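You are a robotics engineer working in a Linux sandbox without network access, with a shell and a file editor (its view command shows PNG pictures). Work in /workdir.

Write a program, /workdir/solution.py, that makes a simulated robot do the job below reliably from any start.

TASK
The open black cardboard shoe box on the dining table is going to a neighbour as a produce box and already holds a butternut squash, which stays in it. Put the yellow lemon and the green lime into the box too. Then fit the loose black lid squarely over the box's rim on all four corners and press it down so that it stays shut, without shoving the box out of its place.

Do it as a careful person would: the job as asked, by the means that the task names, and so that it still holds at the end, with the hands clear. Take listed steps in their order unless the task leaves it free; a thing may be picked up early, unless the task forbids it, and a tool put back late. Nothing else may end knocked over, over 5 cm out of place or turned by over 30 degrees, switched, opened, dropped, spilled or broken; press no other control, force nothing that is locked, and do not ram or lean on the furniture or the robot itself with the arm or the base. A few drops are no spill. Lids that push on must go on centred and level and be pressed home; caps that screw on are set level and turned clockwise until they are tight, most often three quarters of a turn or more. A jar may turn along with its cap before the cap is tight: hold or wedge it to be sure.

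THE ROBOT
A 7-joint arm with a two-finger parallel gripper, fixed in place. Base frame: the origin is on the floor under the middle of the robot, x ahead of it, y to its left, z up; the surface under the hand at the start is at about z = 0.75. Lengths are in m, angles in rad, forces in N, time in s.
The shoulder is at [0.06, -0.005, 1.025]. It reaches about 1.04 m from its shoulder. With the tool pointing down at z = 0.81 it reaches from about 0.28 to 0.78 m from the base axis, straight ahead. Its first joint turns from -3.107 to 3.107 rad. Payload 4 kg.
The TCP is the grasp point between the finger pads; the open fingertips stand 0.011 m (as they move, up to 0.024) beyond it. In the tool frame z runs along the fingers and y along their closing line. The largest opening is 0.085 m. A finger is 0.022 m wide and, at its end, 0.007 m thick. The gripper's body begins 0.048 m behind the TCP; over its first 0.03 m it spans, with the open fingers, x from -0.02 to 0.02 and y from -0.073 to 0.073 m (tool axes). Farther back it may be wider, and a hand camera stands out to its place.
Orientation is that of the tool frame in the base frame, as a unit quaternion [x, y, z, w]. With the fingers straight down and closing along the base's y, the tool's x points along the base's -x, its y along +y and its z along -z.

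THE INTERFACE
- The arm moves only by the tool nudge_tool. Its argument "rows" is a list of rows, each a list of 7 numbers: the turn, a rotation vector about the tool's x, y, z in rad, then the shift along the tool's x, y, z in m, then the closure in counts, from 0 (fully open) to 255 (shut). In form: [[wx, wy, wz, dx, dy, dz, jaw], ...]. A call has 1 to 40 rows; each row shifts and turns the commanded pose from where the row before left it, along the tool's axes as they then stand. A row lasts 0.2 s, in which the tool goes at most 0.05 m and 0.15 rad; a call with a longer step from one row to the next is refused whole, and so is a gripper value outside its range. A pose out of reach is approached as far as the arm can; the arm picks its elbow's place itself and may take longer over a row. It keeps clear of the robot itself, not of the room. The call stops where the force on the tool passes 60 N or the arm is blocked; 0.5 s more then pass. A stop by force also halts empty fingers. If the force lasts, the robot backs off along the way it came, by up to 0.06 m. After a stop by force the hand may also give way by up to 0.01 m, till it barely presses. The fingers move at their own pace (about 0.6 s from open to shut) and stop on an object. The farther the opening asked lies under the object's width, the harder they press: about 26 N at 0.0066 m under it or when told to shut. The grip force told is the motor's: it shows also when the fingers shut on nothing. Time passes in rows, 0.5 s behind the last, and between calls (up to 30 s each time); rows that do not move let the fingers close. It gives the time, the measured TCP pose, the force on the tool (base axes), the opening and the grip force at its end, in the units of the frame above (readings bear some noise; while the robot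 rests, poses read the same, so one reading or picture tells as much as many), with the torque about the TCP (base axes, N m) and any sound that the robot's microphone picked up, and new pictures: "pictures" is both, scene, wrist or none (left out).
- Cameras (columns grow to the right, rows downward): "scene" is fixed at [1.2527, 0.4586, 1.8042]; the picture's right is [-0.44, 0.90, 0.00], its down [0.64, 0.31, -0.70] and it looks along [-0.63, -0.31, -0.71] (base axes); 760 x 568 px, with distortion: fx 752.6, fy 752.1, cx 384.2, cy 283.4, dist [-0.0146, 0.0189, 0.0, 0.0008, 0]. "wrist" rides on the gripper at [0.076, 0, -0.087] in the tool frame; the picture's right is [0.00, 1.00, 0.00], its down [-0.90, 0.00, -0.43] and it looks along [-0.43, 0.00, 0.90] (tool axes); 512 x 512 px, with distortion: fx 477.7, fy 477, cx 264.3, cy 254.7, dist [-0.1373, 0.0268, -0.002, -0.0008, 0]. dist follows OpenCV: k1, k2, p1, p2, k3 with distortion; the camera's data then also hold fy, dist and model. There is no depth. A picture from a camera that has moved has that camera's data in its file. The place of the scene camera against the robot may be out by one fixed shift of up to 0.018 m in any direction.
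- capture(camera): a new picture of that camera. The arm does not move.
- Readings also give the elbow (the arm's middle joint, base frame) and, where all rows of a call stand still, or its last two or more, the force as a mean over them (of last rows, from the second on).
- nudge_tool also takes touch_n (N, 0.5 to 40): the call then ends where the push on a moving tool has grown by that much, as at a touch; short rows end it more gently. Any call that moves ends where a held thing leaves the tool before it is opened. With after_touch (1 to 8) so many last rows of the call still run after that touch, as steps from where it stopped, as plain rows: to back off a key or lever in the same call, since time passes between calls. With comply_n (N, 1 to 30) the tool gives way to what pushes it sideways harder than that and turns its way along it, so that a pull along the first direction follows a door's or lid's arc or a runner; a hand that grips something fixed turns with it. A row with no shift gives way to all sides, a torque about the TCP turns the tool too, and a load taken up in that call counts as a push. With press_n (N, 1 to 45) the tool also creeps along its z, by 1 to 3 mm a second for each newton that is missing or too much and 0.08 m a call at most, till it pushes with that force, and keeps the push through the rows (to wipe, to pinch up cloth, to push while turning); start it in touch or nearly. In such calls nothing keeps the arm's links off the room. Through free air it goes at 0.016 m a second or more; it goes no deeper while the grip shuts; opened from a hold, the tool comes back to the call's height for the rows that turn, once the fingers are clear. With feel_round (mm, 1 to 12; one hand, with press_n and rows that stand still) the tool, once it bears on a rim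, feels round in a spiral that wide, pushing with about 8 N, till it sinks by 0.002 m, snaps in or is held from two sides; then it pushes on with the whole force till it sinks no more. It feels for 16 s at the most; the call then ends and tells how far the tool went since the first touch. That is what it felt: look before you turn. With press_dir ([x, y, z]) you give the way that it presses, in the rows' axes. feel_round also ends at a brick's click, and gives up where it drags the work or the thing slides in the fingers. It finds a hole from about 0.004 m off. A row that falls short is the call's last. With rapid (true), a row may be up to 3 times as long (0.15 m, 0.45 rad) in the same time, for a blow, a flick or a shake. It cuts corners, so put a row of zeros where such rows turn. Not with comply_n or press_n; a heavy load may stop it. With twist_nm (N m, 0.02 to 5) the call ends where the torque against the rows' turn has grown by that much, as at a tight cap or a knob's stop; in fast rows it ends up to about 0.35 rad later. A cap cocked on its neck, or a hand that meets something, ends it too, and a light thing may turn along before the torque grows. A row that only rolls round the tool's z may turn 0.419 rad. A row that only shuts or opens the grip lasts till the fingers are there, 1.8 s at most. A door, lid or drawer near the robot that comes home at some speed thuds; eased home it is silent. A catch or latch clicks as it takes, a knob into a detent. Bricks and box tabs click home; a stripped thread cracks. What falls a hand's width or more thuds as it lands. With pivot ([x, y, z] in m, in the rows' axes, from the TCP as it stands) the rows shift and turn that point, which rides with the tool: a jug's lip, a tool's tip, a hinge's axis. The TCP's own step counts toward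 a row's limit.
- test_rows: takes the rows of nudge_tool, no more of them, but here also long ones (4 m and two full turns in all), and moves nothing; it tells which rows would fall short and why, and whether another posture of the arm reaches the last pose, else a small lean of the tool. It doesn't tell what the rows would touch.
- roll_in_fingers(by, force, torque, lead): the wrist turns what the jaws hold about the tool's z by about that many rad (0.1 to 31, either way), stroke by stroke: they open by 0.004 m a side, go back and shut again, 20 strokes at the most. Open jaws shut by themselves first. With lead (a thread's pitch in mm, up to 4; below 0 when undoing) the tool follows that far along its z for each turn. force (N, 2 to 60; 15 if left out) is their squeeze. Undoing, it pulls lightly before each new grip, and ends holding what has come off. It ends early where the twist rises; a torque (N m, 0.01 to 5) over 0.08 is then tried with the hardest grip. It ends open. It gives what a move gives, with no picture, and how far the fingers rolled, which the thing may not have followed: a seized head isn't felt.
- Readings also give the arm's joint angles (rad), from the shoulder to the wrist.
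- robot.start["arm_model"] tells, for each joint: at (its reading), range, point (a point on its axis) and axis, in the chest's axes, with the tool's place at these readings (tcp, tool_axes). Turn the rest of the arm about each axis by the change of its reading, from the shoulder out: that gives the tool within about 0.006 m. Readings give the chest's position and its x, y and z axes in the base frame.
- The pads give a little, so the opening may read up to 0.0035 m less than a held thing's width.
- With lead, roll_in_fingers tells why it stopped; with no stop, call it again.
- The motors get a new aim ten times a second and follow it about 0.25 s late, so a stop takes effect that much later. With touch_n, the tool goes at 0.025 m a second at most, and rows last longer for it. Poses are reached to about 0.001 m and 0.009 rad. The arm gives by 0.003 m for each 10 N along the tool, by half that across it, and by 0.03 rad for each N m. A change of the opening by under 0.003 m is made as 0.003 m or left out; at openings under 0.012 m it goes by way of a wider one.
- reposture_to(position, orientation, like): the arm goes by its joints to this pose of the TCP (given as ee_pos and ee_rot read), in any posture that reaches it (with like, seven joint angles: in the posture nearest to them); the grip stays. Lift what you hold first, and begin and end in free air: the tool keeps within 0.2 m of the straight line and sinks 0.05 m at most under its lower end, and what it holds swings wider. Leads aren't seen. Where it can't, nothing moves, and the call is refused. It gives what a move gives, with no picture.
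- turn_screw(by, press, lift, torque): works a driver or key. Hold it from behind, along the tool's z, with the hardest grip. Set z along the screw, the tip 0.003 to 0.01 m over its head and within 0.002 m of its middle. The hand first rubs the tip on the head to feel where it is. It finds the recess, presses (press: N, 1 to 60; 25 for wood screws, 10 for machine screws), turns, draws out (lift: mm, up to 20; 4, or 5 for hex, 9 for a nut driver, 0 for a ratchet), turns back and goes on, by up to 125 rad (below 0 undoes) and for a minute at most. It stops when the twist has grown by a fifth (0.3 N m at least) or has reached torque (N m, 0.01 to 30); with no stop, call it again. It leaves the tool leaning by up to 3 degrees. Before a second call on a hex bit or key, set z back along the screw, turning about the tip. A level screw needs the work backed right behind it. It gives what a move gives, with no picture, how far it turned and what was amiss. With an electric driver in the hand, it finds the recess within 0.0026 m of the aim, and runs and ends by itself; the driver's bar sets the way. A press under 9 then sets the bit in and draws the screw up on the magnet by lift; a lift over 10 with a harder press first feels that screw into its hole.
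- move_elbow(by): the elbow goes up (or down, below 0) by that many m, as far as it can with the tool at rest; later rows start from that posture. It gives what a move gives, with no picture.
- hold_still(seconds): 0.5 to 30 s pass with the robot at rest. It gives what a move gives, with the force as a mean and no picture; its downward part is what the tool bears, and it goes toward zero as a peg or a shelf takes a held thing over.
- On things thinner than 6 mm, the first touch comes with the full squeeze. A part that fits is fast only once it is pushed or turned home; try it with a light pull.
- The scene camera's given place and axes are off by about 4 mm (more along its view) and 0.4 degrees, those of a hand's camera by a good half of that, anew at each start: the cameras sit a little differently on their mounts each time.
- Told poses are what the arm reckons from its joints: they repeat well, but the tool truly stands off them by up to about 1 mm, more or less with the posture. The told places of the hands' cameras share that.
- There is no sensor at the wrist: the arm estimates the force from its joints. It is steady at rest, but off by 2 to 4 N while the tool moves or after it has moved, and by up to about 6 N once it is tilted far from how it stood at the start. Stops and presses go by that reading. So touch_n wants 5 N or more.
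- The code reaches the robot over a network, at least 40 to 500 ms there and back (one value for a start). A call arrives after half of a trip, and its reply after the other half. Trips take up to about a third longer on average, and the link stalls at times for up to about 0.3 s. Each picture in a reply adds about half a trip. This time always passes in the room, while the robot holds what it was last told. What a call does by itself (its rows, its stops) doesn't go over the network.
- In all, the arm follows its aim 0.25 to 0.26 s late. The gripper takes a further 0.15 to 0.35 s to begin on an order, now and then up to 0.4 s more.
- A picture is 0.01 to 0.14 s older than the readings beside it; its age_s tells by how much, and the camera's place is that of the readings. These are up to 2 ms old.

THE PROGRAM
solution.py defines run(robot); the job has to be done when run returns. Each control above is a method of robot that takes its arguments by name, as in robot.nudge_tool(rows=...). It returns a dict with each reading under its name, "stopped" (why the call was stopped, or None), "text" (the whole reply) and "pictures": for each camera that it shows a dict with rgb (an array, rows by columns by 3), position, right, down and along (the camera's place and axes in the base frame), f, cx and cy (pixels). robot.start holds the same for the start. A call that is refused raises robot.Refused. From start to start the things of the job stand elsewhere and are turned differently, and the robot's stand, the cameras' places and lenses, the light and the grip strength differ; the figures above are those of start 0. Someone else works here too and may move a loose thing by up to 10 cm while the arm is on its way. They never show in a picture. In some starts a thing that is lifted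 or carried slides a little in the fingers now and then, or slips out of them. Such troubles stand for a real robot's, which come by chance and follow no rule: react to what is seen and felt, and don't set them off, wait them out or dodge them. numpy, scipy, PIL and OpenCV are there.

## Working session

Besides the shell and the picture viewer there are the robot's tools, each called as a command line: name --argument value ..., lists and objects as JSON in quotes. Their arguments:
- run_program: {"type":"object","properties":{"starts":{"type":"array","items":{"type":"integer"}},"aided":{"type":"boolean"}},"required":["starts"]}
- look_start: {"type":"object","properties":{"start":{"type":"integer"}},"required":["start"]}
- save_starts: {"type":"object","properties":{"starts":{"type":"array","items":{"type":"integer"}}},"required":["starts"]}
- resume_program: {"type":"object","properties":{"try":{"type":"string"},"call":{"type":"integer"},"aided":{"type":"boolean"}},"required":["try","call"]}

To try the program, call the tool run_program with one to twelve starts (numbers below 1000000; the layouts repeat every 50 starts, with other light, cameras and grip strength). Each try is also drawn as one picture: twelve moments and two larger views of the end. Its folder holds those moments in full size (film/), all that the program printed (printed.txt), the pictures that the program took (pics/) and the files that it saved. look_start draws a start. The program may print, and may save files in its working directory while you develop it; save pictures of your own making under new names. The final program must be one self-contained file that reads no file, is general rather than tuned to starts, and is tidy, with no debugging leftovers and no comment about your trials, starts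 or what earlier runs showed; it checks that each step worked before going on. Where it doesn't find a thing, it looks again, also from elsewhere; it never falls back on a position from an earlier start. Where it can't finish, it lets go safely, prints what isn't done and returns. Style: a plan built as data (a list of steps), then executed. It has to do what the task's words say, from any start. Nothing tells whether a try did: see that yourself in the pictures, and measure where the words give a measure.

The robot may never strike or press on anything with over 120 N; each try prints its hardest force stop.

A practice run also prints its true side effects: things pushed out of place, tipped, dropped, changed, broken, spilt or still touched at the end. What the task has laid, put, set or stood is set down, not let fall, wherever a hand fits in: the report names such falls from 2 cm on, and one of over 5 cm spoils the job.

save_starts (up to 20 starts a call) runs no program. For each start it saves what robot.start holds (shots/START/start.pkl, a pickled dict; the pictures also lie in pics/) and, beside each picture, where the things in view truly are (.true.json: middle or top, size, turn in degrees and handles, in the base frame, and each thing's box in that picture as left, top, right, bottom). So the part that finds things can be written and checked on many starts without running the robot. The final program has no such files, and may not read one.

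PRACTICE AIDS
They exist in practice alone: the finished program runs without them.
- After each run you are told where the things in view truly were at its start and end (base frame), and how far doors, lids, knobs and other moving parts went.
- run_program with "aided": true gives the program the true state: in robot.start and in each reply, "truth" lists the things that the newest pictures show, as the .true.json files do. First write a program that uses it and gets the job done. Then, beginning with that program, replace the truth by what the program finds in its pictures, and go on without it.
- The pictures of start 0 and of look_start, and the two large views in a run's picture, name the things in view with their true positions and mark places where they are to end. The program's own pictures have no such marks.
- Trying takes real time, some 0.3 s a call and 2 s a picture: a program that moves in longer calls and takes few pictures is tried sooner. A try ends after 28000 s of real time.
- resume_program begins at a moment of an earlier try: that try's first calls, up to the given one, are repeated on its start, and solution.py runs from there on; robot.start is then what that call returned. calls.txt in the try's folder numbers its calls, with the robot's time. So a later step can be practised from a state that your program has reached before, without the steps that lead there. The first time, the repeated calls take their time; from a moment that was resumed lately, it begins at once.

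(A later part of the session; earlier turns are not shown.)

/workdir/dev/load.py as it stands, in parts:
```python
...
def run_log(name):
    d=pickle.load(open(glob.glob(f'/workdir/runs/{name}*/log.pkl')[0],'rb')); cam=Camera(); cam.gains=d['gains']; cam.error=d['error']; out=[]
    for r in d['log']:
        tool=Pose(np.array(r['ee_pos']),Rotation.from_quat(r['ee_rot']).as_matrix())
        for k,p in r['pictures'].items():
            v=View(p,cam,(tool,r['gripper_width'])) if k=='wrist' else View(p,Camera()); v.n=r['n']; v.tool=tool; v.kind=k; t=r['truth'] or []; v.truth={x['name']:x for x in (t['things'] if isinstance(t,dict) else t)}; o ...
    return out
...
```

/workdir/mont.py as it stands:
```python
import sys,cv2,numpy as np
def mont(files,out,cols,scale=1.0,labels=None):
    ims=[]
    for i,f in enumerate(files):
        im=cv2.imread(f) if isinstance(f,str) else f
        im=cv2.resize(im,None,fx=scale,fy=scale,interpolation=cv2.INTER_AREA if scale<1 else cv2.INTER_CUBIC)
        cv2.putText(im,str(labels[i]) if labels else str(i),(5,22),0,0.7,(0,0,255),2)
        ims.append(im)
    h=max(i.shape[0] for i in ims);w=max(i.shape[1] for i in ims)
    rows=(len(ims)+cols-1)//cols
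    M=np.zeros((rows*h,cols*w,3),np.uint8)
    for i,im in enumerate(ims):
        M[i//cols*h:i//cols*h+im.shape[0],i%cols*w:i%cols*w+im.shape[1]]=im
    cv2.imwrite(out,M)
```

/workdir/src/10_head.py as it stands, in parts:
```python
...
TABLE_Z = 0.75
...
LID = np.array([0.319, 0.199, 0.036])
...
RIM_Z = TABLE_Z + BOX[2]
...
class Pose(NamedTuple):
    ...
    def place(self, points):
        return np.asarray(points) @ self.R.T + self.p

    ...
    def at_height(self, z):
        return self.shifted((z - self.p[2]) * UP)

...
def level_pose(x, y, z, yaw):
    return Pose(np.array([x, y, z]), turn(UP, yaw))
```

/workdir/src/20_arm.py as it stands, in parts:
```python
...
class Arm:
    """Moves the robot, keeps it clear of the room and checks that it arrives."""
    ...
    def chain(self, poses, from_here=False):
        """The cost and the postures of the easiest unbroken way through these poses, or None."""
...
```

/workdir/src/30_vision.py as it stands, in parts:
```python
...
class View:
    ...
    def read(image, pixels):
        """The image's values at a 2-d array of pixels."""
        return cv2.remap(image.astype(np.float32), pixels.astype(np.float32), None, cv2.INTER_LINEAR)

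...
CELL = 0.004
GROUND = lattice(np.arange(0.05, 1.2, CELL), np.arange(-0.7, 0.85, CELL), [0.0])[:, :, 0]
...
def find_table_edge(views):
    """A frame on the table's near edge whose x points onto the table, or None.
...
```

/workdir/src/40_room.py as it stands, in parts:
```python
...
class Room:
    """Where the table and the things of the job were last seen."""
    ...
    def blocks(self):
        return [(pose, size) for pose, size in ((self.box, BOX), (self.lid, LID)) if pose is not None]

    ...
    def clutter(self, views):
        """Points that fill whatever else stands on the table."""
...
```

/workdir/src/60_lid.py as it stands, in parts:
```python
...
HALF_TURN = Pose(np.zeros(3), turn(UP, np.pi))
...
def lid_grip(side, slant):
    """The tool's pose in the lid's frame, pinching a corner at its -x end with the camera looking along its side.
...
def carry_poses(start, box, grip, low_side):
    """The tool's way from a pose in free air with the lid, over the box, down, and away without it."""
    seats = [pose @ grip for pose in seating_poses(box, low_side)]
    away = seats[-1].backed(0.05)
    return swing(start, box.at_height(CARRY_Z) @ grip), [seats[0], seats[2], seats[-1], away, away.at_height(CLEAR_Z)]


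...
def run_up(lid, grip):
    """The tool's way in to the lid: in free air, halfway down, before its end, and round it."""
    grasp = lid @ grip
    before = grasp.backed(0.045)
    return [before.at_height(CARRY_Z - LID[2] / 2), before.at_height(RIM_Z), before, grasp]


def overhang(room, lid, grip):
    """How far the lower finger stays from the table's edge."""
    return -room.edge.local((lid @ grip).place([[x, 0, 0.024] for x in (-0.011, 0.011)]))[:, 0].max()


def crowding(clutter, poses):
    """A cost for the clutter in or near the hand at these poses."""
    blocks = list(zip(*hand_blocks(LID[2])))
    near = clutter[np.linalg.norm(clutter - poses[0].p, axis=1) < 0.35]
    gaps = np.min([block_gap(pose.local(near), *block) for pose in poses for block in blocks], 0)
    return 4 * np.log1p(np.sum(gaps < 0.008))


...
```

```bash
cd /workdir; cat src/70_steps.py
```

```text
# ---------------------------------------------------------------------------------------------
# The steps
# ---------------------------------------------------------------------------------------------

class Job:
    """The robot's parts, and what it has to undo if a step breaks off."""

    def __init__(self, robot):
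        self.room = Room()
        self.arm = Arm(robot, self.room)
        self.eyes = Eyes(robot, self.arm)
        self.lid_home = None
        self.way_out, self.trail = [], []
        self.put_back = None

    def back_out(self):
        while self.way_out:
            self.arm.line(self.way_out.pop(0))
        self.arm.rise()

    def let_go(self):
        """Returns what is still held to where it was taken from, and brings the open hand into free air."""
        put_back, self.put_back = self.put_back, None
        if put_back and self.arm.regrip():
            put_back()
        self.arm.load = NO_LOAD
        self.back_out()
        self.arm.set_opening(MAX_OPENING)


def survey(job):
    """Finds the table's edge, the box, the squash and the lid, and calibrates the camera on them."""
    room, eyes = job.room, job.eyes
    for stations in (Eyes.SWEEP, Eyes.WIDER_SWEEP):
        eyes.sweep(stations)
        eyes.camera.balance(eyes.views)
        edge = find_table_edge(eyes.views)
        box = find_rectangle(eyes.views, [view.cardboard() for view in eyes.views], BOX, RIM_Z)
        lid = find_rectangle(eyes.views, [view.black() for view in eyes.views], LID, TABLE_Z + LID[2])
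        if edge and box and lid:
            break
    else:
        raise Trouble("the table's edge, the box or the lid is not to be seen")
    eyes.look_down(lid.p, 0.40)
    above = [eyes.look_down(box.p, 0.38, rolls=box.yaw + side + np.array([0, -0.3, 0.3]))
             for side in (np.pi / 2, -np.pi / 2)]
    (box, lid), shares = fit_blocks(eyes.views, [(BOX, True, box, LEVEL), (LID, False, lid, LEVEL)], calibrate=True)
    if shares.min() < 0.45:
        raise Trouble("the outlines of the box and the lid do not fit")
    room.edge, room.box, room.lid = edge, box, lid
    job.lid_home = lid
    room.squash = find_squash(above[0], box) or find_squash(above[1], box)


def surveyed(job):
    return job.room.squash is not None


def look_closely(job, fruit, rough, from_all_sides):
    """The pose of the fruit that lies about there, from a view from above and views from the sides, or None."""
    radial = unit((rough - SHOULDER) * [1, 1, 0])
    sides = [0.24 * Y - 0.04 * X, -0.24 * Y - 0.04 * X, -0.2 * radial]
    if over_block(rough, job.room.box, BOX, 0):
        sides = [side * 0.1 * job.room.box.R[:, 0] for side in (1, -1, 0.4)]
    sightings = []
    for i, offset in enumerate([-0.02 * radial] + sides):
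        view = job.eyes.look(rough + offset + 0.35 * UP, rough)
        seen = [s for s in sight_fruit(view, fruit) if s.misses(rough) < (0.04 if sightings else 0.16)]
        if seen:
            sightings.append(min(seen, key=lambda s: s.misses(rough)))
            rough = sightings[0].at_height(rough[2]) if len(sightings) == 1 else triangulate(sightings)[0]
        elif i == 1 and not sightings:
            return None
        if len(sightings) >= 2 and (i >= 2 or not from_all_sides):
            place, miss = triangulate(sightings)
            if miss > 0.008:
                return None
            top = min(sightings, key=lambda s: s.ray[2])
            z = TABLE_Z + fruit.width / 2
            z = z if place[2] < z + 0.012 else place[2]
            return level_pose(*top.at_height(z), np.arctan2(top.long_axis[1], top.long_axis[0]))
    return None


def locate(job, fruit, from_all_sides=True):
    """Finds a fruit: where it was last, where earlier pictures show it, or else by sweeping the table again."""
    room, eyes = job.room, job.eyes
    tried, seen_up_to = [], 0
    for stations in ([], Eyes.SWEEP[::-1], Eyes.WIDER_SWEEP):
        eyes.sweep(stations)
        views, seen_up_to = eyes.views[seen_up_to:][-8:], len(eyes.views)
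        places = [s.at_height(TABLE_Z + fruit.width / 2) for view in views[::-1] for s in sight_fruit(view, fruit)]
        if fruit in room.fruit:
            places.insert(0, room.fruit.pop(fruit).p)
        for rough in places:
            if all(np.linalg.norm(rough - place) > 0.05 for place in tried):
                tried.append(rough)
                pose = look_closely(job, fruit, rough, from_all_sides)
                if pose:
                    room.fruit[fruit] = pose
                    return
        tried = []
    raise Trouble(f"the {fruit.name} is not to be seen")


def check_unmoved(job, fruit):
    """Makes sure, from where the hand is, that the fruit still lies where it was measured."""
    view = job.eyes.snap()
    body = job.room.fruit[fruit].place(0.75 * fruit.radii * ball_points(300))
    sight_lines = body + np.linspace(0.1, 1, 40)[:, None, None] * (view.pose.p - body)
    pixels = view.project(body)[None]
    in_sight = (job.room.gap(sight_lines).min(0) > 0.002) & (view.read(view.clear, pixels)[0] > 0.9)
    if in_sight.sum() > 40 and view.read(fruit_mask(view, fruit), pixels)[0, in_sight].mean() < 0.85:
        raise Trouble(f"the {fruit.name} is no longer where it was")


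def pick(job, fruit):
    """Takes a fruit and lifts it into free air; gives its pose in the hand."""
    arm, room = job.arm, job.room
    grasp, posture = plan_grasp(arm, fruit, room.clutter(job.eyes.views))
    above = hover(grasp)
    arm.travel(posture, above)
    arm.set_opening(fruit.opening)
    check_unmoved(job, fruit)
    job.way_out = [above]
    arm.line(grasp.backed(0.06))
    check_unmoved(job, fruit)
    if arm.line(grasp, step=0.005, touch=TOUCH_N) and np.linalg.norm(arm.pose.p - grasp.p) > 0.008:
        raise Trouble(f"the hand met something on its way to the {fruit.name}")
    arm.set_opening(2 * np.linalg.norm(grasp.R[:, 1] @ room.fruit[fruit].R * fruit.radii) + 0.008)
    if not arm.squeeze():
        arm.set_opening(fruit.opening)
        raise Trouble(f"the fingers missed the {fruit.name}")

    def put_back():
        job.back_out()
        arm.travel(posture, above)
        job.way_out = [above]
        lower_and_release(job, grasp)

    job.put_back = put_back
    in_hand = arm.aim.inverse() @ room.fruit[fruit]
    in_hand = Pose(in_hand.p * [1, 0, 1], in_hand.R)
    arm.load = np.array([[*in_hand.p, fruit.length / 2]])
    arm.line(grasp.backed(0.015), step=0.005)
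    if not arm.regrip():
        raise Trouble(f"the {fruit.name} did not come up with the fingers")
    job.back_out()
    return in_hand


def lower_and_release(job, goal, at_most=np.inf):
    """Lowers a held fruit till it bears and opens the fingers, unless it bears more than so far above the goal."""
    arm = job.arm
    arm.line(goal.backed(0.09), step=0.025)
    arm.line(goal.backed(-0.004), step=0.005, touch=TOUCH_N)
    if not arm.holding:
        raise Trouble("the fruit has slipped out")
    if arm.pose.p[2] - goal.p[2] > at_most:
        return False
    arm.set_opening(min(arm.opening + RELEASE, MAX_OPENING))
    job.put_back, arm.load = None, NO_LOAD
    arm.line(arm.aim.backed(0.05), step=0.012)
    return True


def put_in_box(job, fruit):
    arm, room = job.arm, job.room
    locate(job, fruit)
    if room.in_box(fruit):
        return
    in_hand, blocked = pick(job, fruit), []
    for at_most in (0.016, 0.016, 0.03):
        goal, posture = plan_set_down(arm, fruit, in_hand, blocked)
        arm.travel(posture, hover(goal))
        job.way_out = [hover(goal)]
        room.fruit[fruit] = goal @ in_hand
        released = lower_and_release(job, goal, at_most)
        job.back_out()
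        if released:
            arm.set_opening(MAX_OPENING)
            return
        blocked.append(goal.p)
        measure_box(job)
    raise Trouble(f"the {fruit.name} does not get down to the box's floor")


def lies_in_box(job, fruit):
    locate(job, fruit, from_all_sides=False)
    return job.room.in_box(fruit)


def measure_lid(job):
    """Finds the lid on the table afresh."""
    room, eyes = job.room, job.eyes
    views = []
    for stations in ([], Eyes.SWEEP, Eyes.WIDER_SWEEP):
        views += eyes.sweep(stations) or [eyes.look_down(job.lid_home.p, 0.50)]
        lid = find_rectangle(views, [view.black() for view in views], LID, TABLE_Z + LID[2])
        if lid:
            (lid,), share = fit_blocks([eyes.look_down(lid.p, 0.40), views[0]], [(LID, False, lid, LEVEL)])
            if share[0] > 0.45:
                room.lid = lid
                return
    raise Trouble("the lid is not to be seen on the table")


def measure_box(job):
    """Finds the open box and the squash in it afresh."""
    room, eyes = job.room, job.eyes
    box, views = room.box, []
    for stations in ([], [], Eyes.SWEEP):
        view = eyes.look_down(box.p, 0.38)
        (fitted,), share = fit_blocks([view], [(BOX, True, box, LEVEL)], widths=(30, 14, 8, 4, 3))
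        if share[0] > 0.6:
            room.squash = find_squash(view, fitted) or room.squash
            room.box = fitted
            return
        views += [view] + eyes.sweep(stations)
        box = find_rectangle(views, [view.cardboard() for view in views], BOX, RIM_Z) or box
    raise Trouble("the box's rim is not to be seen")


def point_down(job, poses_for, yaw, opening=0.0):
    """Brings the fingers, pointing down or nearly, above the first of the poses that go with the easiest axes."""
    arm = job.arm
    for lean in (0.0, 0.2, 0.4):
        options = []
        for quarter in range(4):
            axes = turn(UP, yaw + quarter * np.pi / 2) @ TOOL_DOWN
            outwards = unit((poses_for(axes)[0].p - SHOULDER) * [1, 1, 0])
            poses = poses_for(turn(np.cross(outwards, UP), lean) @ axes)
            way = arm.chain([poses[0].at_height(CLEAR_Z)] + poses)
            if way:
                options.append((way[0], way[1][0], poses))
        if options:
            _, posture, poses = min(options, key=lambda option: option[0])
            arm.travel(posture, poses[0].at_height(CLEAR_Z))
            arm.set_opening(opening)
            return poses
    raise Trouble("the place is out of reach")


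def touch_lid(job, on_top):
    """Comes down on the lid's top from above."""
    job.way_out = [on_top.at_height(CLEAR_Z)]
    job.arm.line(on_top.shifted(0.015 * UP))
    if not job.arm.line(on_top.shifted(-0.012 * UP), step=0.003, touch=TOUCH_N):
        raise Trouble("the fingers did not meet the lid")


def draw_lid_to_edge(job):
    """Slides the lid under two fingertips till its end overhangs the table, beside the box as it lay at first."""
    arm, room = job.arm, job.room
    lid = max(room.lid, room.lid @ HALF_TURN, key=lambda lid: lid.R[:, 0] @ room.edge.R[:, 0])
    goal = room.edge.shifted(room.edge.R @ [LID[0] / 2 - OVERHANG, room.edge.local(job.lid_home.p)[1], LID[2]])
    slide = goal @ lid.inverse()

    def poses_for(axes):
        on_top = Pose(lid.p, axes).backed(fingertip(MAX_OPENING))
        return [on_top, slide @ on_top]

    on_top, _ = point_down(job, poses_for, lid.yaw, MAX_OPENING)
    touch_lid(job, on_top)
    job.way_out = []
    arm.nudge([[0, 0, 0, 0, 0, 0, arm.jaw]] * 8, press_n=20)
    arm.nudge(arm.rows(slide @ arm.aim, 0.004, 0.03)[:40], press_n=20)
    arm.rise()


def see_held_lid(job, plan):
    """The lid's pose in the tool's frame."""
    tool = job.arm.pose
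    lid, contrast = fit_held_lid(job.eyes.snap(), tool @ plan.grip.inverse(), plan.side, job.arm.random)
    if contrast < 0.3:
        raise Trouble("the lid does not show between the fingers")
    return tool.inverse() @ lid


def take_lid(job, plan):
    """Pinches the lid's corner and lifts it. Gives a function that looks how the hand now holds it."""
    arm = job.arm
    above, _, before, grasp = run_up(plan.lid, plan.grip)
    arm.travel(plan.posture, above)
    job.way_out = [above]
    arm.line(before)
    lid, contrast = fit_held_lid(job.eyes.snap(), plan.lid, plan.side, arm.random)
    if contrast < 0.35 or apart(lid, plan.lid) > 0.012:
        raise Trouble("the lid is no longer where it was")
    job.way_out = [before, above]
    arm.line(grasp, step=0.01)
    arm.shut()
    if abs(arm.opening - LID[2]) > 0.004:
        arm.set_opening(MAX_OPENING)
        raise Trouble("the fingers missed the lid")

    def put_back():
        job.back_out()
        while job.trail:
            arm.line(job.trail.pop(), step=0.02, swing=0.06)
        arm.line(grasp, step=0.01)
        arm.set_opening(MAX_OPENING)
        job.way_out = [before, above]

    def grip_now():
        seen = see_held_lid(job, plan)
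        return plan.grip if apart(seen, at_first) < 0.004 else plan.grip @ at_first @ seen.inverse()

    job.put_back, job.way_out, job.trail = put_back, [], []
    at_first = see_held_lid(job, plan)
    arm.load = np.column_stack([plan.grip.local(LID_BALLS), np.full(len(LID_BALLS), 0.03)])
    job.room.lid = None
    arm.line(grasp.at_height(grasp.p[2] + 0.02), step=0.005)
    arm.line(grasp.at_height(above.p[2]), step=0.02)
    job.trail.append(arm.aim)
    return grip_now


def carry_lid(job, plan):
    """Swings the lid round till it is over the box."""
    arm = job.arm
    carry, landing = carry_poses(arm.aim, plan.box, plan.grip, plan.side)
    for ahead in (landing, landing, landing[:3]):
        way = arm.chain(carry + ahead, from_here=True)
        if way:
            break
    else:
        raise Trouble("the arm finds no way to the box with the lid")
    for pose, posture in zip(carry, way[1]):
        arm.reposture(posture, pose)
        job.trail.append(pose)


def seat_lid(job, plan, grip_now):
    """Hangs the lid's far end over the rim, lets its near end down and draws the fingers out."""
    arm = job.arm
    over, *seats = seating_poses(plan.box, plan.side)
    grip = grip_now()
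    for _ in range(3):
        arm.line(over @ grip, step=0.015, swing=0.03)
        grip, before = grip_now(), grip
        if apart(grip.inverse(), before.inverse()) < 0.004:
            break
    job.way_out = [seats[0] @ grip, over @ grip]
    for seat in seats:
        arm.line(seat @ grip, step=0.004, swing=0.02)
    arm.set_opening(arm.opening + 0.004)
    job.put_back, arm.load, job.room.lid = None, NO_LOAD, seats[-1]
    job.way_out = [arm.aim.backed(0.055)]
    arm.line(arm.aim.backed(0.036), step=0.002)
    job.back_out()
    arm.set_opening(MAX_OPENING)


def lay_lid(job):
    """Takes the lid by a corner that overhangs the table, carries it to the box and hangs it over the rim."""
    if job.room.lid is None and see_lid_on_box(job):
        return
    measure_box(job)
    for _ in range(3):
        measure_lid(job)
        plan = plan_lid(job.arm, job.room.clutter(job.eyes.views))
        if plan:
            grip_now = take_lid(job, plan)
            carry_lid(job, plan)
            seat_lid(job, plan, grip_now)
            return
        draw_lid_to_edge(job)
    raise Trouble("no corner of the lid can be taken and carried to the box")


def see_lid_on_box(job):
    """The lid's pose on the box, however it is tilted, or None."""
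    room = job.room
    views = [job.eyes.look_down(room.box.p, 0.44)]
    fits = []
    for pitch, roll in ((0, 0), (6, 0), (-6, 0), (0, 9), (0, -9)):
        tilt = np.radians([roll, pitch, 0])
        guess = room.box @ Pose((SHUT_Z - RIM_Z + 0.016 * bool(pitch or roll)) * UP, turn(tilt))
        (lid,), share = fit_blocks(views, [(LID, False, guess, FREE)], widths=(30, 14, 8, 4, 3))
        fits.append((share[0], lid))
    share, lid = max(fits, key=lambda fit: fit[0])
    if share < 0.45:
        return None
    room.lid = lid
    return lid


def lid_is_on_box(job):
    return see_lid_on_box(job) is not None


def sits_square(lid):
    heights = corners(lid)[:, 2] - SHUT_Z
    return heights.max() < 0.012 and np.ptp(heights) < 0.010


def square_lid(job):
    """Nudges the side of the lid that sticks out, so that the opposite skirt drops over the rim."""
    arm, room = job.arm, job.room
    lid = room.lid
    if sits_square(lid):
        return
    off = room.box.inverse() @ lid
    outs = [side * np.eye(3)[axis] for axis in (0, 1) for side in (1, -1)]
    out = max(outs, key=lambda out: (off.p - (off.R @ out)[2] * out * LID * 0.2) @ out)
    edge = lid.place(out * LID / 2)
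    outwards = unit(lid.R @ out * [1, 1, 0])
    stroke = np.clip(off.p @ out + 0.002, 0.008, 0.03)
    lift = 0.012 * abs(out[1])

    def poses_for(axes):
        touching = edge + np.abs(outwards @ axes[:, :2]) @ [0.011, 0.008] * outwards + 0.004 * UP
        return [Pose(touching + by * outwards + up * UP, axes) for by, up in ((0.014, 0), (-0.002, 0), (-stroke, lift))]

    beside, touching, pushed = point_down(job, poses_for, lid.yaw)
    job.way_out = [beside, beside.at_height(CLEAR_Z)]
    arm.line(beside.shifted(0.04 * UP))
    if arm.line(beside, step=0.005, touch=TOUCH_N):
        raise Trouble("the fingers landed on something beside the lid")
    arm.line(touching, step=0.003)
    arm.line(pushed, step=0.001)
    job.back_out()
    arm.set_opening(MAX_OPENING)


def lid_is_square(job):
    lid = see_lid_on_box(job)
    return lid is not None and sits_square(lid)


def press_lid(job):
    """Presses the middle of the lid till it snaps home."""
    arm, lid = job.arm, job.room.lid
    on_top, = point_down(job, lambda axes: [Pose(lid.p, axes).backed(fingertip(0))], lid.yaw)
    touch_lid(job, on_top)
    for force in (35, 45):
        arm.nudge([[0, 0, 0, 0, 0, 0, arm.jaw]] * 15, press_n=force)
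        if arm.heard_snap:
            break
    job.back_out()
    arm.set_opening(MAX_OPENING)


def lid_is_shut(job):
    return lid_is_square(job) and job.arm.heard_snap


# ---------------------------------------------------------------------------------------------
# The plan
# ---------------------------------------------------------------------------------------------

class Step(NamedTuple):
    goal: str
    action: Callable
    check: Callable
    things: tuple = ()
    tries: int = 4


PLAN = [
    Step("find the box, the squash and the lid", survey, surveyed, tries=3),
    Step("put the lemon into the box", put_in_box, lies_in_box, (LEMON,), tries=6),
    Step("put the lime into the box", put_in_box, lies_in_box, (LIME,), tries=6),
    Step("lay the lid on the box", lay_lid, lid_is_on_box),
    Step("fit the lid over all four corners", square_lid, lid_is_square, tries=6),
    Step("press the lid shut", press_lid, lid_is_shut, tries=3),
]


def attempt(job, goal, action, *things):
    """Calls an action and gives its result, or says what went wrong and gives False."""
    try:
        return action(job, *things)
    except (Trouble, job.arm.robot.Refused) as trouble:
        print(f"{goal}: {trouble}")
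        return False


def carry_out(job, step):
    """Does a step till its check passes; tells whether it did."""
    for _ in range(step.tries):
        if attempt(job, step.goal, step.action, *step.things) is False:
            attempt(job, "let go", Job.let_go)
        elif attempt(job, step.goal, step.check, *step.things):
            return True
    return False


def run(robot):
    job = Job(robot)
    for i, step in enumerate(PLAN):
        if not carry_out(job, step):
            print("Not done:", "; ".join(left.goal for left in PLAN[i:]))
            return
    print("The lemon and the lime are in the box, and its lid is shut.")
```

```bash
cd /workdir; cat dev/hook.py dev/load.py dev/ed.py build.sh nt.sh exp.sh; cat dev/t5.py; ls runs/027_start51 runs/027_start51/pics | head -80
```

```text
# ---- dev hook
import pickle, time, traceback
_LOG=[]; _run=run; _carry=carry_out; _last={}
def _note(*a):
    with open('notes.txt','a') as f: print(*a,file=f)
class _Spy:
    def __init__(s,r): s._r=r; s.start=r.start; s.Refused=r.Refused; s.n=0
    def __getattr__(s,n):
        def f(**k):
            s.n+=1
            try: r=getattr(s._r,n)(**k)
            except s.Refused as e: _note(s.n,n,'REFUSED',str(e)[:200],np.round(s.last['joint angles'],2),np.round(k.get('like',0),2),np.round(s.last['ee_pos'],2),np.round(k.get('position',0),2)); raise
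            if n=='test_rows':
                if 'every row is in reach' not in r['text']: _last['tr']=1; _note(s.n,'test',r['text'][:300].replace('\n',' | '),list(r))
                return r
            if n=='capture':
                _LOG.append({'n':s.n,'pictures':r['pictures'],'truth':r.get('truth'),**{x:s.last[x] for x in ('ee_pos','ee_rot','gripper_width')}})
                t=r.get('truth') or []; t=t['things'] if isinstance(t,dict) else t
                for x in t:
                    if x['name'] not in ('lemon','lime','shoe box','box lid','butternut squash'): continue
                    v=np.array([*x['centre'],x['yaw']/1000,x.get('tilt',0)/1000])
                    if x['name'] not in _last or np.abs(v-_last[x['name']]).max()>0.0015: _note(s.n,'   T',x['name'],x['centre'],x['yaw'],x.get('tilt')); _last[x['name']]=v
                return r
            s.last=r
            heard=[l for l in r['text'].split('\n') if 'heard' in l]
            if r['stopped'] or heard or 'press_n' in k: _note(s.n,n,round(r['time_s']),np.round(r['ee_pos'],3),'w',r['gripper_width'],'F',r['contact_force'],r['stopped'],heard)
            return r
        return f
def _wrap(name,show):
    f=globals()[name]
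    def g(*a,**k):
        r=f(*a,**k); _note(_SPY.n,name,show(r,*a)); return r
    globals()[name]=g
_P=lambda p:None if p is None else f'{np.round(p.p,4)} yaw {np.degrees(p.yaw):.1f} up {np.round(np.degrees(p.R[:2,2]),1)}'
_wrap('look_closely',lambda r,*a:(a[1].name,_P(r)))
_wrap('plan_grasp',lambda r,*a:(np.round(r[0].p,3),np.round(r[0].R[:,2],2),np.round(r[0].R[:,1],2)))
_wrap('plan_set_down',lambda r,*a:(np.round(r[0].p,3),np.round(r[0].R[:,2],2),'w',a[0].opening,a[0].reading['grip_force']))
_wrap('plan_lid',lambda r,*a:r and (round(r.cost,1),r.side,np.round(r.grip.R[:,2],2),_P(r.lid),_P(r.box)))
_wrap('see_lid_on_box',lambda r,*a:(_P(r),None if r is None else np.round((corners(r)[:,2]-SHUT_Z)*1000)))
_wrap('fit_held_lid',lambda r,v,l,s,_:(round(float(r[1]),2),np.round(1000*(l.local(r[0].place(np.array([.5,s/2,-1])*LID))-np.array([.5,s/2,-1])*LID),1)[1:]))
_wrap('survey',lambda r,j:(_P(j.room.box),_P(j.room.lid),_P(j.room.squash),_P(j.room.edge),np.round(j.eyes.camera.error*1000,1)))
def carry_out(job,step):
    global _JOB; _JOB=job
    r=_carry(job,step); _note(_SPY.n,'==',step.goal,r,round(job.arm.reading['time_s'])); return r
def run(robot):
    global _SPY; _SPY=_Spy(robot); _SPY.last=robot.start
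    try: _run(_SPY)
    except Exception: print(traceback.format_exc()[-900:])
    finally: import resource; _note('rss',resource.getrusage(0).ru_maxrss//1000,'cpu',round(time.process_time())); pickle.dump({'start':robot.start,'log':_LOG,'gains':_JOB.eyes.camera.gains,'error':_JOB.eyes.camera.error},open('log.pkl','wb'))
import sys,time; sys.path.insert(0,'/workdir/dev'); sys.path.insert(0,'/workdir')
from util import start,truth,pickle
from mont import mont
import glob
for f in sorted(glob.glob('/workdir/src/*.py')): exec(compile(open(f).read(),f,'exec'))
def views_of(L,cam=None):
    cam=cam or Camera()
    V=[View(r['pictures']['wrist'],cam,(Pose(np.array(r['ee_pos']),Rotation.from_quat(r['ee_rot']).as_matrix()),r['gripper_width'])) for r in L]
    cam.balance(V[:5])
    return V
SS=(2,7,10,14,19,23,24,34,41,42,49)
np.set_printoptions(suppress=True,linewidth=200)
def run_log(name):
    d=pickle.load(open(glob.glob(f'/workdir/runs/{name}*/log.pkl')[0],'rb')); cam=Camera(); cam.gains=d['gains']; cam.error=d['error']; out=[]
    for r in d['log']:
        tool=Pose(np.array(r['ee_pos']),Rotation.from_quat(r['ee_rot']).as_matrix())
        for k,p in r['pictures'].items():
            v=View(p,cam,(tool,r['gripper_width'])) if k=='wrist' else View(p,Camera()); v.n=r['n']; v.tool=tool; v.kind=k; t=r['truth'] or []; v.truth={x['name']:x for x in (t['things'] if isinstance(t,dict) else t)}; out.append(v)
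    return out
bgr=lambda v:np.ascontiguousarray(v.raw[...,::-1])
def sub(f,a,b,n=1):
    import glob
    f=glob.glob(f'/workdir/src/{f}*')[0]; s=open(f).read(); assert s.count(a)>=1,(f,a); assert n==0 or s.count(a)==n,(s.count(a),a); open(f,'w').write(s.replace(a,b))
def rep(f,start,end,new):
    import glob
    f=glob.glob(f'/workdir/src/{f}*')[0]; s=open(f).read(); i=s.index(start); j=s.index(end,i+1) if end else len(s); open(f,'w').write(s[:i]+new+s[j:])
#!/bin/sh
cd /workdir; if [ "$1" = final ]; then cat src/*.py > solution.py; else cat src/*.py dev/hook.py > solution.py; fi; python -c "import solution" && wc -l solution.py
#!/bin/sh
sed -e 's/stopped in row [0-9]*: the force on the tool changed.*got/TOUCH/; s/; the commanded pose is now the measured one//; s/array(//g; s/ up \[0. 0.\]//g; s/np.float64//g' /workdir/runs/$1/notes.txt | grep -v 'test every' | cut -c1-${2:-170}
#!/bin/sh
cd /workdir; cat src/*.py dev/am.py dev/exphead.py $1 > solution.py; python -c "import solution"
exec(open('dev/t4.py').read().split("def cyl")[0])
def one(s):
    arm,room,B=setup(s); out=[]; lid=room.lid; t0=time.time()
    for box in (room.box,room.box@HALF_TURN):
      for side in (1,-1):
        o=[]
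        for slant in (-10,0,10,20):
            grip=lid_grip(side,np.radians(slant)); way=run_up(lid,grip); g=way[-1]; up=g.at_height(way[0].p[2])
            a,b=carry_poses(up,box,grip,side)
            w=arm.chain(way+[g.at_height(RIM_Z),up]+a+b)
            o.append('%4.1f'%w[0] if w else '   -')
        out.append(' '.join(o))
    return f'{s:2d} {B[0]:.2f} {B[1]:5.2f} '+' | '.join(out)+' %.0fs'%(time.time()-t0)
if __name__=='__main__':
    from multiprocessing import Pool
    d={}
    for s in range(50): d.setdefault(tuple(truth(s)['shoe box']['centre'][:2]),s)
    for o in Pool(2).imap(one,[d[k] for k in sorted(d)]): print(o,flush=True)
runs/027_start51:
calls.txt
film
film.png
log.pkl
notes.txt
pics
printed.txt
solution.py

runs/027_start51/pics:
000_scene.json
000_scene.png
000_wrist.json
000_wrist.png
004_wrist.json
004_wrist.png
006_wrist.json
006_wrist.png
010_wrist.json
010_wrist.png
012_wrist.json
012_wrist.png
015_wrist.json
015_wrist.png
017_wrist.json
017_wrist.png
023_wrist.json
023_wrist.png
027_wrist.json
027_wrist.png
029_wrist.json
029_wrist.png
033_wrist.json
033_wrist.png
040_wrist.json
040_wrist.png
043_wrist.json
043_wrist.png
078_wrist.json
078_wrist.png
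080_wrist.json
080_wrist.png
083_wrist.json
083_wrist.png
085_wrist.json
085_wrist.png
088_wrist.json
088_wrist.png
093_wrist.json
093_wrist.png
096_wrist.json
096_wrist.png
130_wrist.json
130_wrist.png
133_wrist.json
133_wrist.png
135_wrist.json
135_wrist.png
138_wrist.json
138_wrist.png
141_wrist.json
141_wrist.png
150_wrist.json
150_wrist.png
154_wrist.json
154_wrist.png
170_wrist.json
170_wrist.png
173_wrist.json
173_wrist.png
194_wrist.json
194_wrist.png
213_wrist.json
213_wrist.png
232_wrist.json
232_wrist.png
250_wrist.json
250_wrist.png
268_wrist.json
```

```bash
cd /workdir; ./nt.sh 027_start51 200 | tail -70
```

```text
3    T lemon [0.703, -0.193, 0.778] -80.0 0
3    T shoe box [0.5, 0.06, 0.808] -90.0 0
3    T lime [0.794, -0.095, 0.773] -145.0 0
3    T box lid [0.4, 0.39, 0.768] 180.0 0
10    T butternut squash [0.535, 0.058, 0.804] -90.0 0
18 == find the box, the squash and the lid True 34
26 look_closely ('lemon', '[ 0.7033 -0.197   0.7785] yaw 98.0')
26 plan_grasp ([ 0.703, -0.197,  0.78 ]), [ 0.02, -0.12, -0.99]), [0.99, 0.15, 0.  ]))
40 nudge_tool 74 [ 0.703 -0.197  0.78 ] w 0.0624 F [0.6, -0.4, -1.6] stopped in row 5: the held thing left the tool []
47 plan_set_down ([ 0.454, -0.005,  0.784]), [-0.02,  0.  , -1.  ]), 'w', 0.0547, 12.8)
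54 nudge_tool 96 [ 0.455 -0.005  0.789] w 0.0547 F [0.3, 0.8, -3.1] TOUCH []
62    T lemon [0.45, -0.006, 0.786] 4.0 26
64 look_closely ('lemon', '[ 0.4533 -0.0055  0.7785] yaw 175.8')
64 == put the lemon into the box True 110
70 look_closely ('lime', '[ 0.7929 -0.0963  0.7735] yaw -145.6')
70 plan_grasp ([ 0.792, -0.097,  0.78 ]), [ 0.18,  0.07, -0.98]), [ 0.43, -0.9 ,  0.01]))
91 plan_set_down ([0.447, 0.087, 0.784]), [ 0.01, -0.01, -1.  ]), 'w', 0.0445, 15.7)
98 nudge_tool 166 [0.447 0.087 0.786] w 0.0445 F [1.0, 0.9, -2.3] TOUCH []
106    T lemon [0.451, -0.014, 0.784] 6.0 35
106    T lime [0.448, 0.086, 0.777] 10.0 0
108 look_closely ('lime', '[0.4486 0.0852 0.7735] yaw -170.4')
108 == put the lime into the box True 180
115 plan_lid ((38.2), -1, [ 0.94, -0.34,  0.  ]), '[0.3989 0.3904 0.786 ] yaw -0.0', '[0.4988 0.0594 0.866 ] yaw 90.1')
122 fit_held_lid (0.69, [ 0.2, -1.3]))
126    T box lid [0.4, 0.39, 0.768] -180.0 0
126 fit_held_lid (0.66, [ 1.1, -0.8]))
140    T box lid [0.485, 0.051, 0.996] -85.0 1
140 fit_held_lid (0.68, [31.5, -2.4]))
143    T box lid [0.513, 0.077, 0.951] -91.0 12
143 fit_held_lid (0.59, [30.5, -3.2]))
162    T box lid [0.513, 0.074, 0.882] -92.0 12
162 see_lid_on_box ('[0.5133 0.0757 0.9003] yaw 88.2 up [9.7 6.5]', [33., 66., -5., 28.]))
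162 == lay the lid on the box True 269
180    T lemon [0.45, -0.017, 0.784] 6.0 34
180    T shoe box [0.5, 0.057, 0.808] -90.0 0
180    T lime [0.447, 0.083, 0.777] 10.0 0
180    T box lid [0.517, 0.056, 0.866] -90.0 11
180    T butternut squash [0.535, 0.056, 0.804] -90.0 0
180 see_lid_on_box ('[0.5077 0.0571 0.8981] yaw 90.2 up [-0.7  0.1]', [30., 27., 29., 26.]))
197 see_lid_on_box ('[0.507  0.0567 0.8982] yaw 90.2 up [-0.9 -0.1]', [30., 27., 30., 27.]))
214 see_lid_on_box ('[0.5073 0.0574 0.8982] yaw 90.2 up [-1.2  0. ]', [30., 26., 30., 26.]))
231 see_lid_on_box ('[0.5073 0.057  0.8984] yaw 90.2 up [-0.9 -0. ]', [30., 27., 30., 27.]))
248 see_lid_on_box ('[0.507  0.0572 0.8986] yaw 90.2 up [-1.5  0. ]', [31., 26., 31., 26.]))
265 see_lid_on_box ('[0.5079 0.0569 0.8981] yaw 90.2 up [-0.7  0.1]', [30., 27., 29., 27.]))
265 == fit the lid over all four corners False 407
rss 270 cpu 47
```

```bash
cd /workdir; cat dev/t4.py | head -30; cat > /tmp/c1.py <<'E'
import sys; sys.path.insert(0,'/workdir/dev')
from load import *
class FR:
    def __init__(s,st): s.start=st
def go(name):
    d=pickle.load(open(glob.glob(f'/workdir/runs/{name}/log.pkl')[0],'rb'))
    V=run_log(name)
    notes=open(f'/workdir/runs/{name}/notes.txt').read()
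    n=int([l for l in notes.split('\n') if 'plan_lid' in l][0].split()[0])
    V=[v for v in V if v.n<=n]
    T={}
    for v in V: T.update(v.truth)
    room=Room(); arm=Arm(FR(d['start']),room)
    b=T['shoe box']; l=T['box lid']
    room.box=level_pose(*b['centre'][:2],RIM_Z,np.radians(b['yaw'])); room.lid=level_pose(*l['centre'][:2],TABLE_Z+LID[2],np.radians(l['yaw']))
    room.edge=find_table_edge(V[:5])
    cl=room.clutter(V)
    print(name,{k:(x['centre'],x.get('size')) for k,x in T.items()})
    for box,lid,side,slant in product([room.box, room.box @ HALF_TURN], [room.lid, room.lid @ HALF_TURN], (1, -1),np.radians([-10,0,10,20])):
        grip=lid_grip(side,slant)
        if overhang(room,lid,grip)<0.008: continue
        way_in=run_up(lid,grip); lifted=way_in[-1].at_height(way_in[0].p[2])
        carry,landing=carry_poses(lifted,box,grip,side)
        way=arm.chain(way_in + [way_in[-1].at_height(RIM_Z), lifted] + carry + landing)
        print(round(np.degrees(box.yaw)),side,round(np.degrees(slant)),way and round(way[0],1),round(crowding(cl,landing),1),np.round(landing[2].p,2))
    H=np.zeros(GROUND.shape[:2]); ij=np.round((cl[:,:2]-GROUND[0,0,:2])/CELL).astype(int); np.maximum.at(H,(ij[:,0],ij[:,1]),cl[:,2]-TABLE_Z)
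    im=cv2.applyColorMap((H/0.17*255).astype(np.uint8),cv2.COLORMAP_JET)
    for p,s in room.blocks():
        c=(p.place(np.array([[1,1,0],[1,-1,0],[-1,-1,0],[-1,1,0]])*s/2)[:,:2]-GROUND[0,0,:2])/CELL
        cv2.polylines(im,[c[:,::-1].astype(np.int32)],True,(255,255,255))
    return cv2.resize(im[::-1,::-1],None,fx=1.5,fy=1.5),cv2.resize(np.ascontiguousarray(d['start']['pictures']['scene']['rgb'][...,::-1]),(577,432))
r=[go(n) for n in ('027_start51','027_start67')]
cv2.imwrite('/workdir/v/a.png',np.vstack([np.hstack(x) for x in r]))
E
python /tmp/c1.py
```

```text
exec(open('dev/load.py').read())
class R0: pass
def setup(s):
    r=R0(); r.start=start(s); room=Room(); arm=Arm(r,room); t=truth(s); B=np.array(t['shoe box']['centre'])
    room.box=level_pose(B[0],B[1],RIM_Z,np.pi/2); room.lid=level_pose(B[0]-.1,B[1]+.33,TABLE_Z+LID[2],0); room.edge=level_pose(B[0]-.198,0,TABLE_Z,0)
    room.squash=level_pose(B[0]+.035,B[1]+.004,SQUASH_Z,-np.pi/2)
    for F in (LEMON,LIME):
        if F.name in t: room.fruit[F]=level_pose(*t[F.name]['centre'],np.radians(t[F.name]['yaw']))
    return arm,room,B
def cyl(x,y,r,h):
    g=lattice(np.arange(-r,r,CELL),np.arange(-r,r,CELL),np.arange(.008,h,.008)).reshape(-1,3); return g[np.hypot(g[:,0],g[:,1])<r]+[x,y,.75]
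def one(s):
    arm,room,B=setup(s); out=[]
    if s in SS: C=room.clutter(views_of(pickle.load(open(f'data/{s}.pkl','rb'))))
    else: C=np.vstack([cyl(*c) for c in ((.15,.26,.04,.16),(.2,.11,.03,.08),(.23,.17,.03,.08),(.32,-.02,.052,.12),(.27,-.06,.02,.1),(.25,-.36,.04,.1),(.48,-.1,.09,.025))])+[B[0],B[1],0]
    for F in list(room.fruit):
        t0=time.time()
        try:
            g,q=plan_grasp(arm,F,C); ly=room.fruit[F]; f=HandField(F.opening); gap=lambda f,g,P:round(1000*float(f(g.p[None],g.R[None],P).min()))
            o=f"{F.name} lean {np.degrees(np.arccos(-g.R[2,2])):.0f} ytilt {np.degrees(np.arcsin(g.R[2,1])):.0f} askew {np.degrees(np.arcsin(g.R[:,1]@ly.R[:,0])):.0f} back {np.linalg.norm(g.p-ly.p)*1000:.0f} solid {gap(f,g,room.surfaces(F))} clut {gap(f,g,C)} low {1000*(min(lowest_fingertip(g.p[None],g.R[None],w)[0] for w in (F.width,F.opening))-.75):.0f} str {stretch(*g):.3f}"
            arm.reading={**arm.reading,'gripper_width':F.width,'joint angles':q}; ih=g.inverse()@ly
            d,q=plan_set_down(arm,F,ih,[]); f=HandField(F.width+RELEASE,F,ih)
            o+=f" > {np.round((d.p-B)[:2]*1000)} lean {np.degrees(np.arccos(-d.R[2,2])):.0f} gap {gap(f,d,room.surfaces(F))}"
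            p=d@ih; room.fruit[F]=level_pose(*p.p[:2],.753+F.width/2,p.yaw)
        except Trouble as e: o=f'{F.name} FAIL {e}'
        out.append(o+' %.0fs'%(time.time()-t0))
    return f'{s} '+' | '.join(out)
if __name__=='__main__':
    from multiprocessing import Pool
    import os; print(os.cpu_count())
027_start51 {'lemon': ([0.451, -0.014, 0.784], [0.084, 0.058, 0.057]), 'shoe box': ([0.5, 0.06, 0.808], [0.311, 0.191, 0.116]), 'lime': ([0.448, 0.086, 0.777], [0.059, 0.048, 0.046]), 'box lid': ([0.4, 0.39, 0.768], [0.319, 0.199, 0.036]), 'dial': ([0.75, -0.3, 0.798], None), 'kitchen timer': ([0.75, -0.3, 0.767], [0.062, 0.062, 0.034]), 'napkin': ([0.52, 0.619, 0.752], None), 'bud vase': ([0.65, 0.32, 0.825], [0.069, 0.069, 0.15]), 'hen shaker': ([0.7, 0.17, 0.784], [0.042, 0.05, 0.068]), 'butternut squash': ([0.535, 0.058, 0.804], [0.232, 0.104, 0.1]), 'mug': ([0.818, 0.039, 0.798], [0.114, 0.082, 0.095]), 'fork': ([1.0, -0.22, 0.751], [0.19, 0.024, 0.003]), 'side plate': ([1.0, -0.08, 0.759], [0.2, 0.2, 0.018])}
-90 1 -10 None 28.8 [0.59 0.21 0.91]
-90 1 0 None 26.7 [0.59 0.21 0.9 ]
-90 1 10 None 25.6 [0.59 0.21 0.9 ]
-90 1 20 13.1 24.9 [0.59 0.2  0.9 ]
-90 -1 -10 None 0.0 [0.41 0.21 0.91]
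-90 -1 0 None 0.0 [0.41 0.21 0.9 ]
-90 -1 10 None 7.2 [0.41 0.21 0.9 ]
-90 -1 20 None 18.1 [0.41 0.2  0.9 ]
90 1 -10 19.6 28.0 [ 0.41 -0.09  0.91]
90 1 0 18.2 28.0 [ 0.41 -0.09  0.9 ]
90 1 10 19.6 26.2 [ 0.41 -0.09  0.9 ]
90 1 20 23.5 20.8 [ 0.41 -0.08  0.9 ]
90 -1 -10 None 18.5 [ 0.59 -0.09  0.91]
90 -1 0 26.3 25.3 [ 0.59 -0.09  0.9 ]
90 -1 10 18.7 25.0 [ 0.59 -0.09  0.9 ]
90 -1 20 15.6 18.4 [ 0.59 -0.08  0.9 ]
027_start67 {'lemon': ([0.517, -0.003, 0.784], [0.084, 0.058, 0.057]), 'shoe box': ([0.55, 0.06, 0.808], [0.311, 0.191, 0.116]), 'lime': ([0.496, 0.106, 0.777], [0.059, 0.048, 0.046]), 'box lid': ([0.45, 0.39, 0.768], [0.319, 0.199, 0.036]), 'dial': ([0.8, -0.3, 0.798], None), 'kitchen timer': ([0.8, -0.3, 0.767], [0.062, 0.062, 0.034]), 'napkin': ([0.57, 0.619, 0.752], None), 'bud vase': ([0.7, 0.32, 0.825], [0.069, 0.069, 0.15]), 'hen shaker': ([0.75, 0.17, 0.784], [0.042, 0.05, 0.068]), 'butternut squash': ([0.585, 0.058, 0.804], [0.232, 0.104, 0.1]), 'mug': ([0.868, 0.039, 0.798], [0.114, 0.082, 0.095]), 'side plate': ([1.05, -0.08, 0.759], [0.2, 0.2, 0.018]), 'fork': ([1.05, -0.22, 0.751], [0.19, 0.024, 0.003])}
-90 1 -10 None 30.1 [0.64 0.21 0.91]
-90 1 0 None 27.4 [0.64 0.21 0.9 ]
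-90 1 10 None 24.7 [0.64 0.21 0.9 ]
-90 1 20 11.9 23.0 [0.64 0.2  0.9 ]
-90 -1 -10 None 0.0 [0.46 0.21 0.91]
-90 -1 0 None 0.0 [0.46 0.21 0.9 ]
-90 -1 10 None 0.0 [0.46 0.21 0.9 ]
-90 -1 20 None 0.0 [0.46 0.2  0.9 ]
90 1 -10 13.5 30.0 [ 0.46 -0.09  0.91]
90 1 0 13.6 29.7 [ 0.46 -0.09  0.9 ]
90 1 10 15.5 29.5 [ 0.46 -0.09  0.9 ]
90 1 20 None 29.5 [ 0.46 -0.08  0.9 ]
90 -1 -10 None 24.6 [ 0.64 -0.09  0.91]
90 -1 0 None 20.6 [ 0.64 -0.09  0.9 ]
90 -1 10 17.4 22.2 [ 0.64 -0.09  0.9 ]
90 -1 20 12.5 25.5 [ 0.64 -0.08  0.9 ]
```

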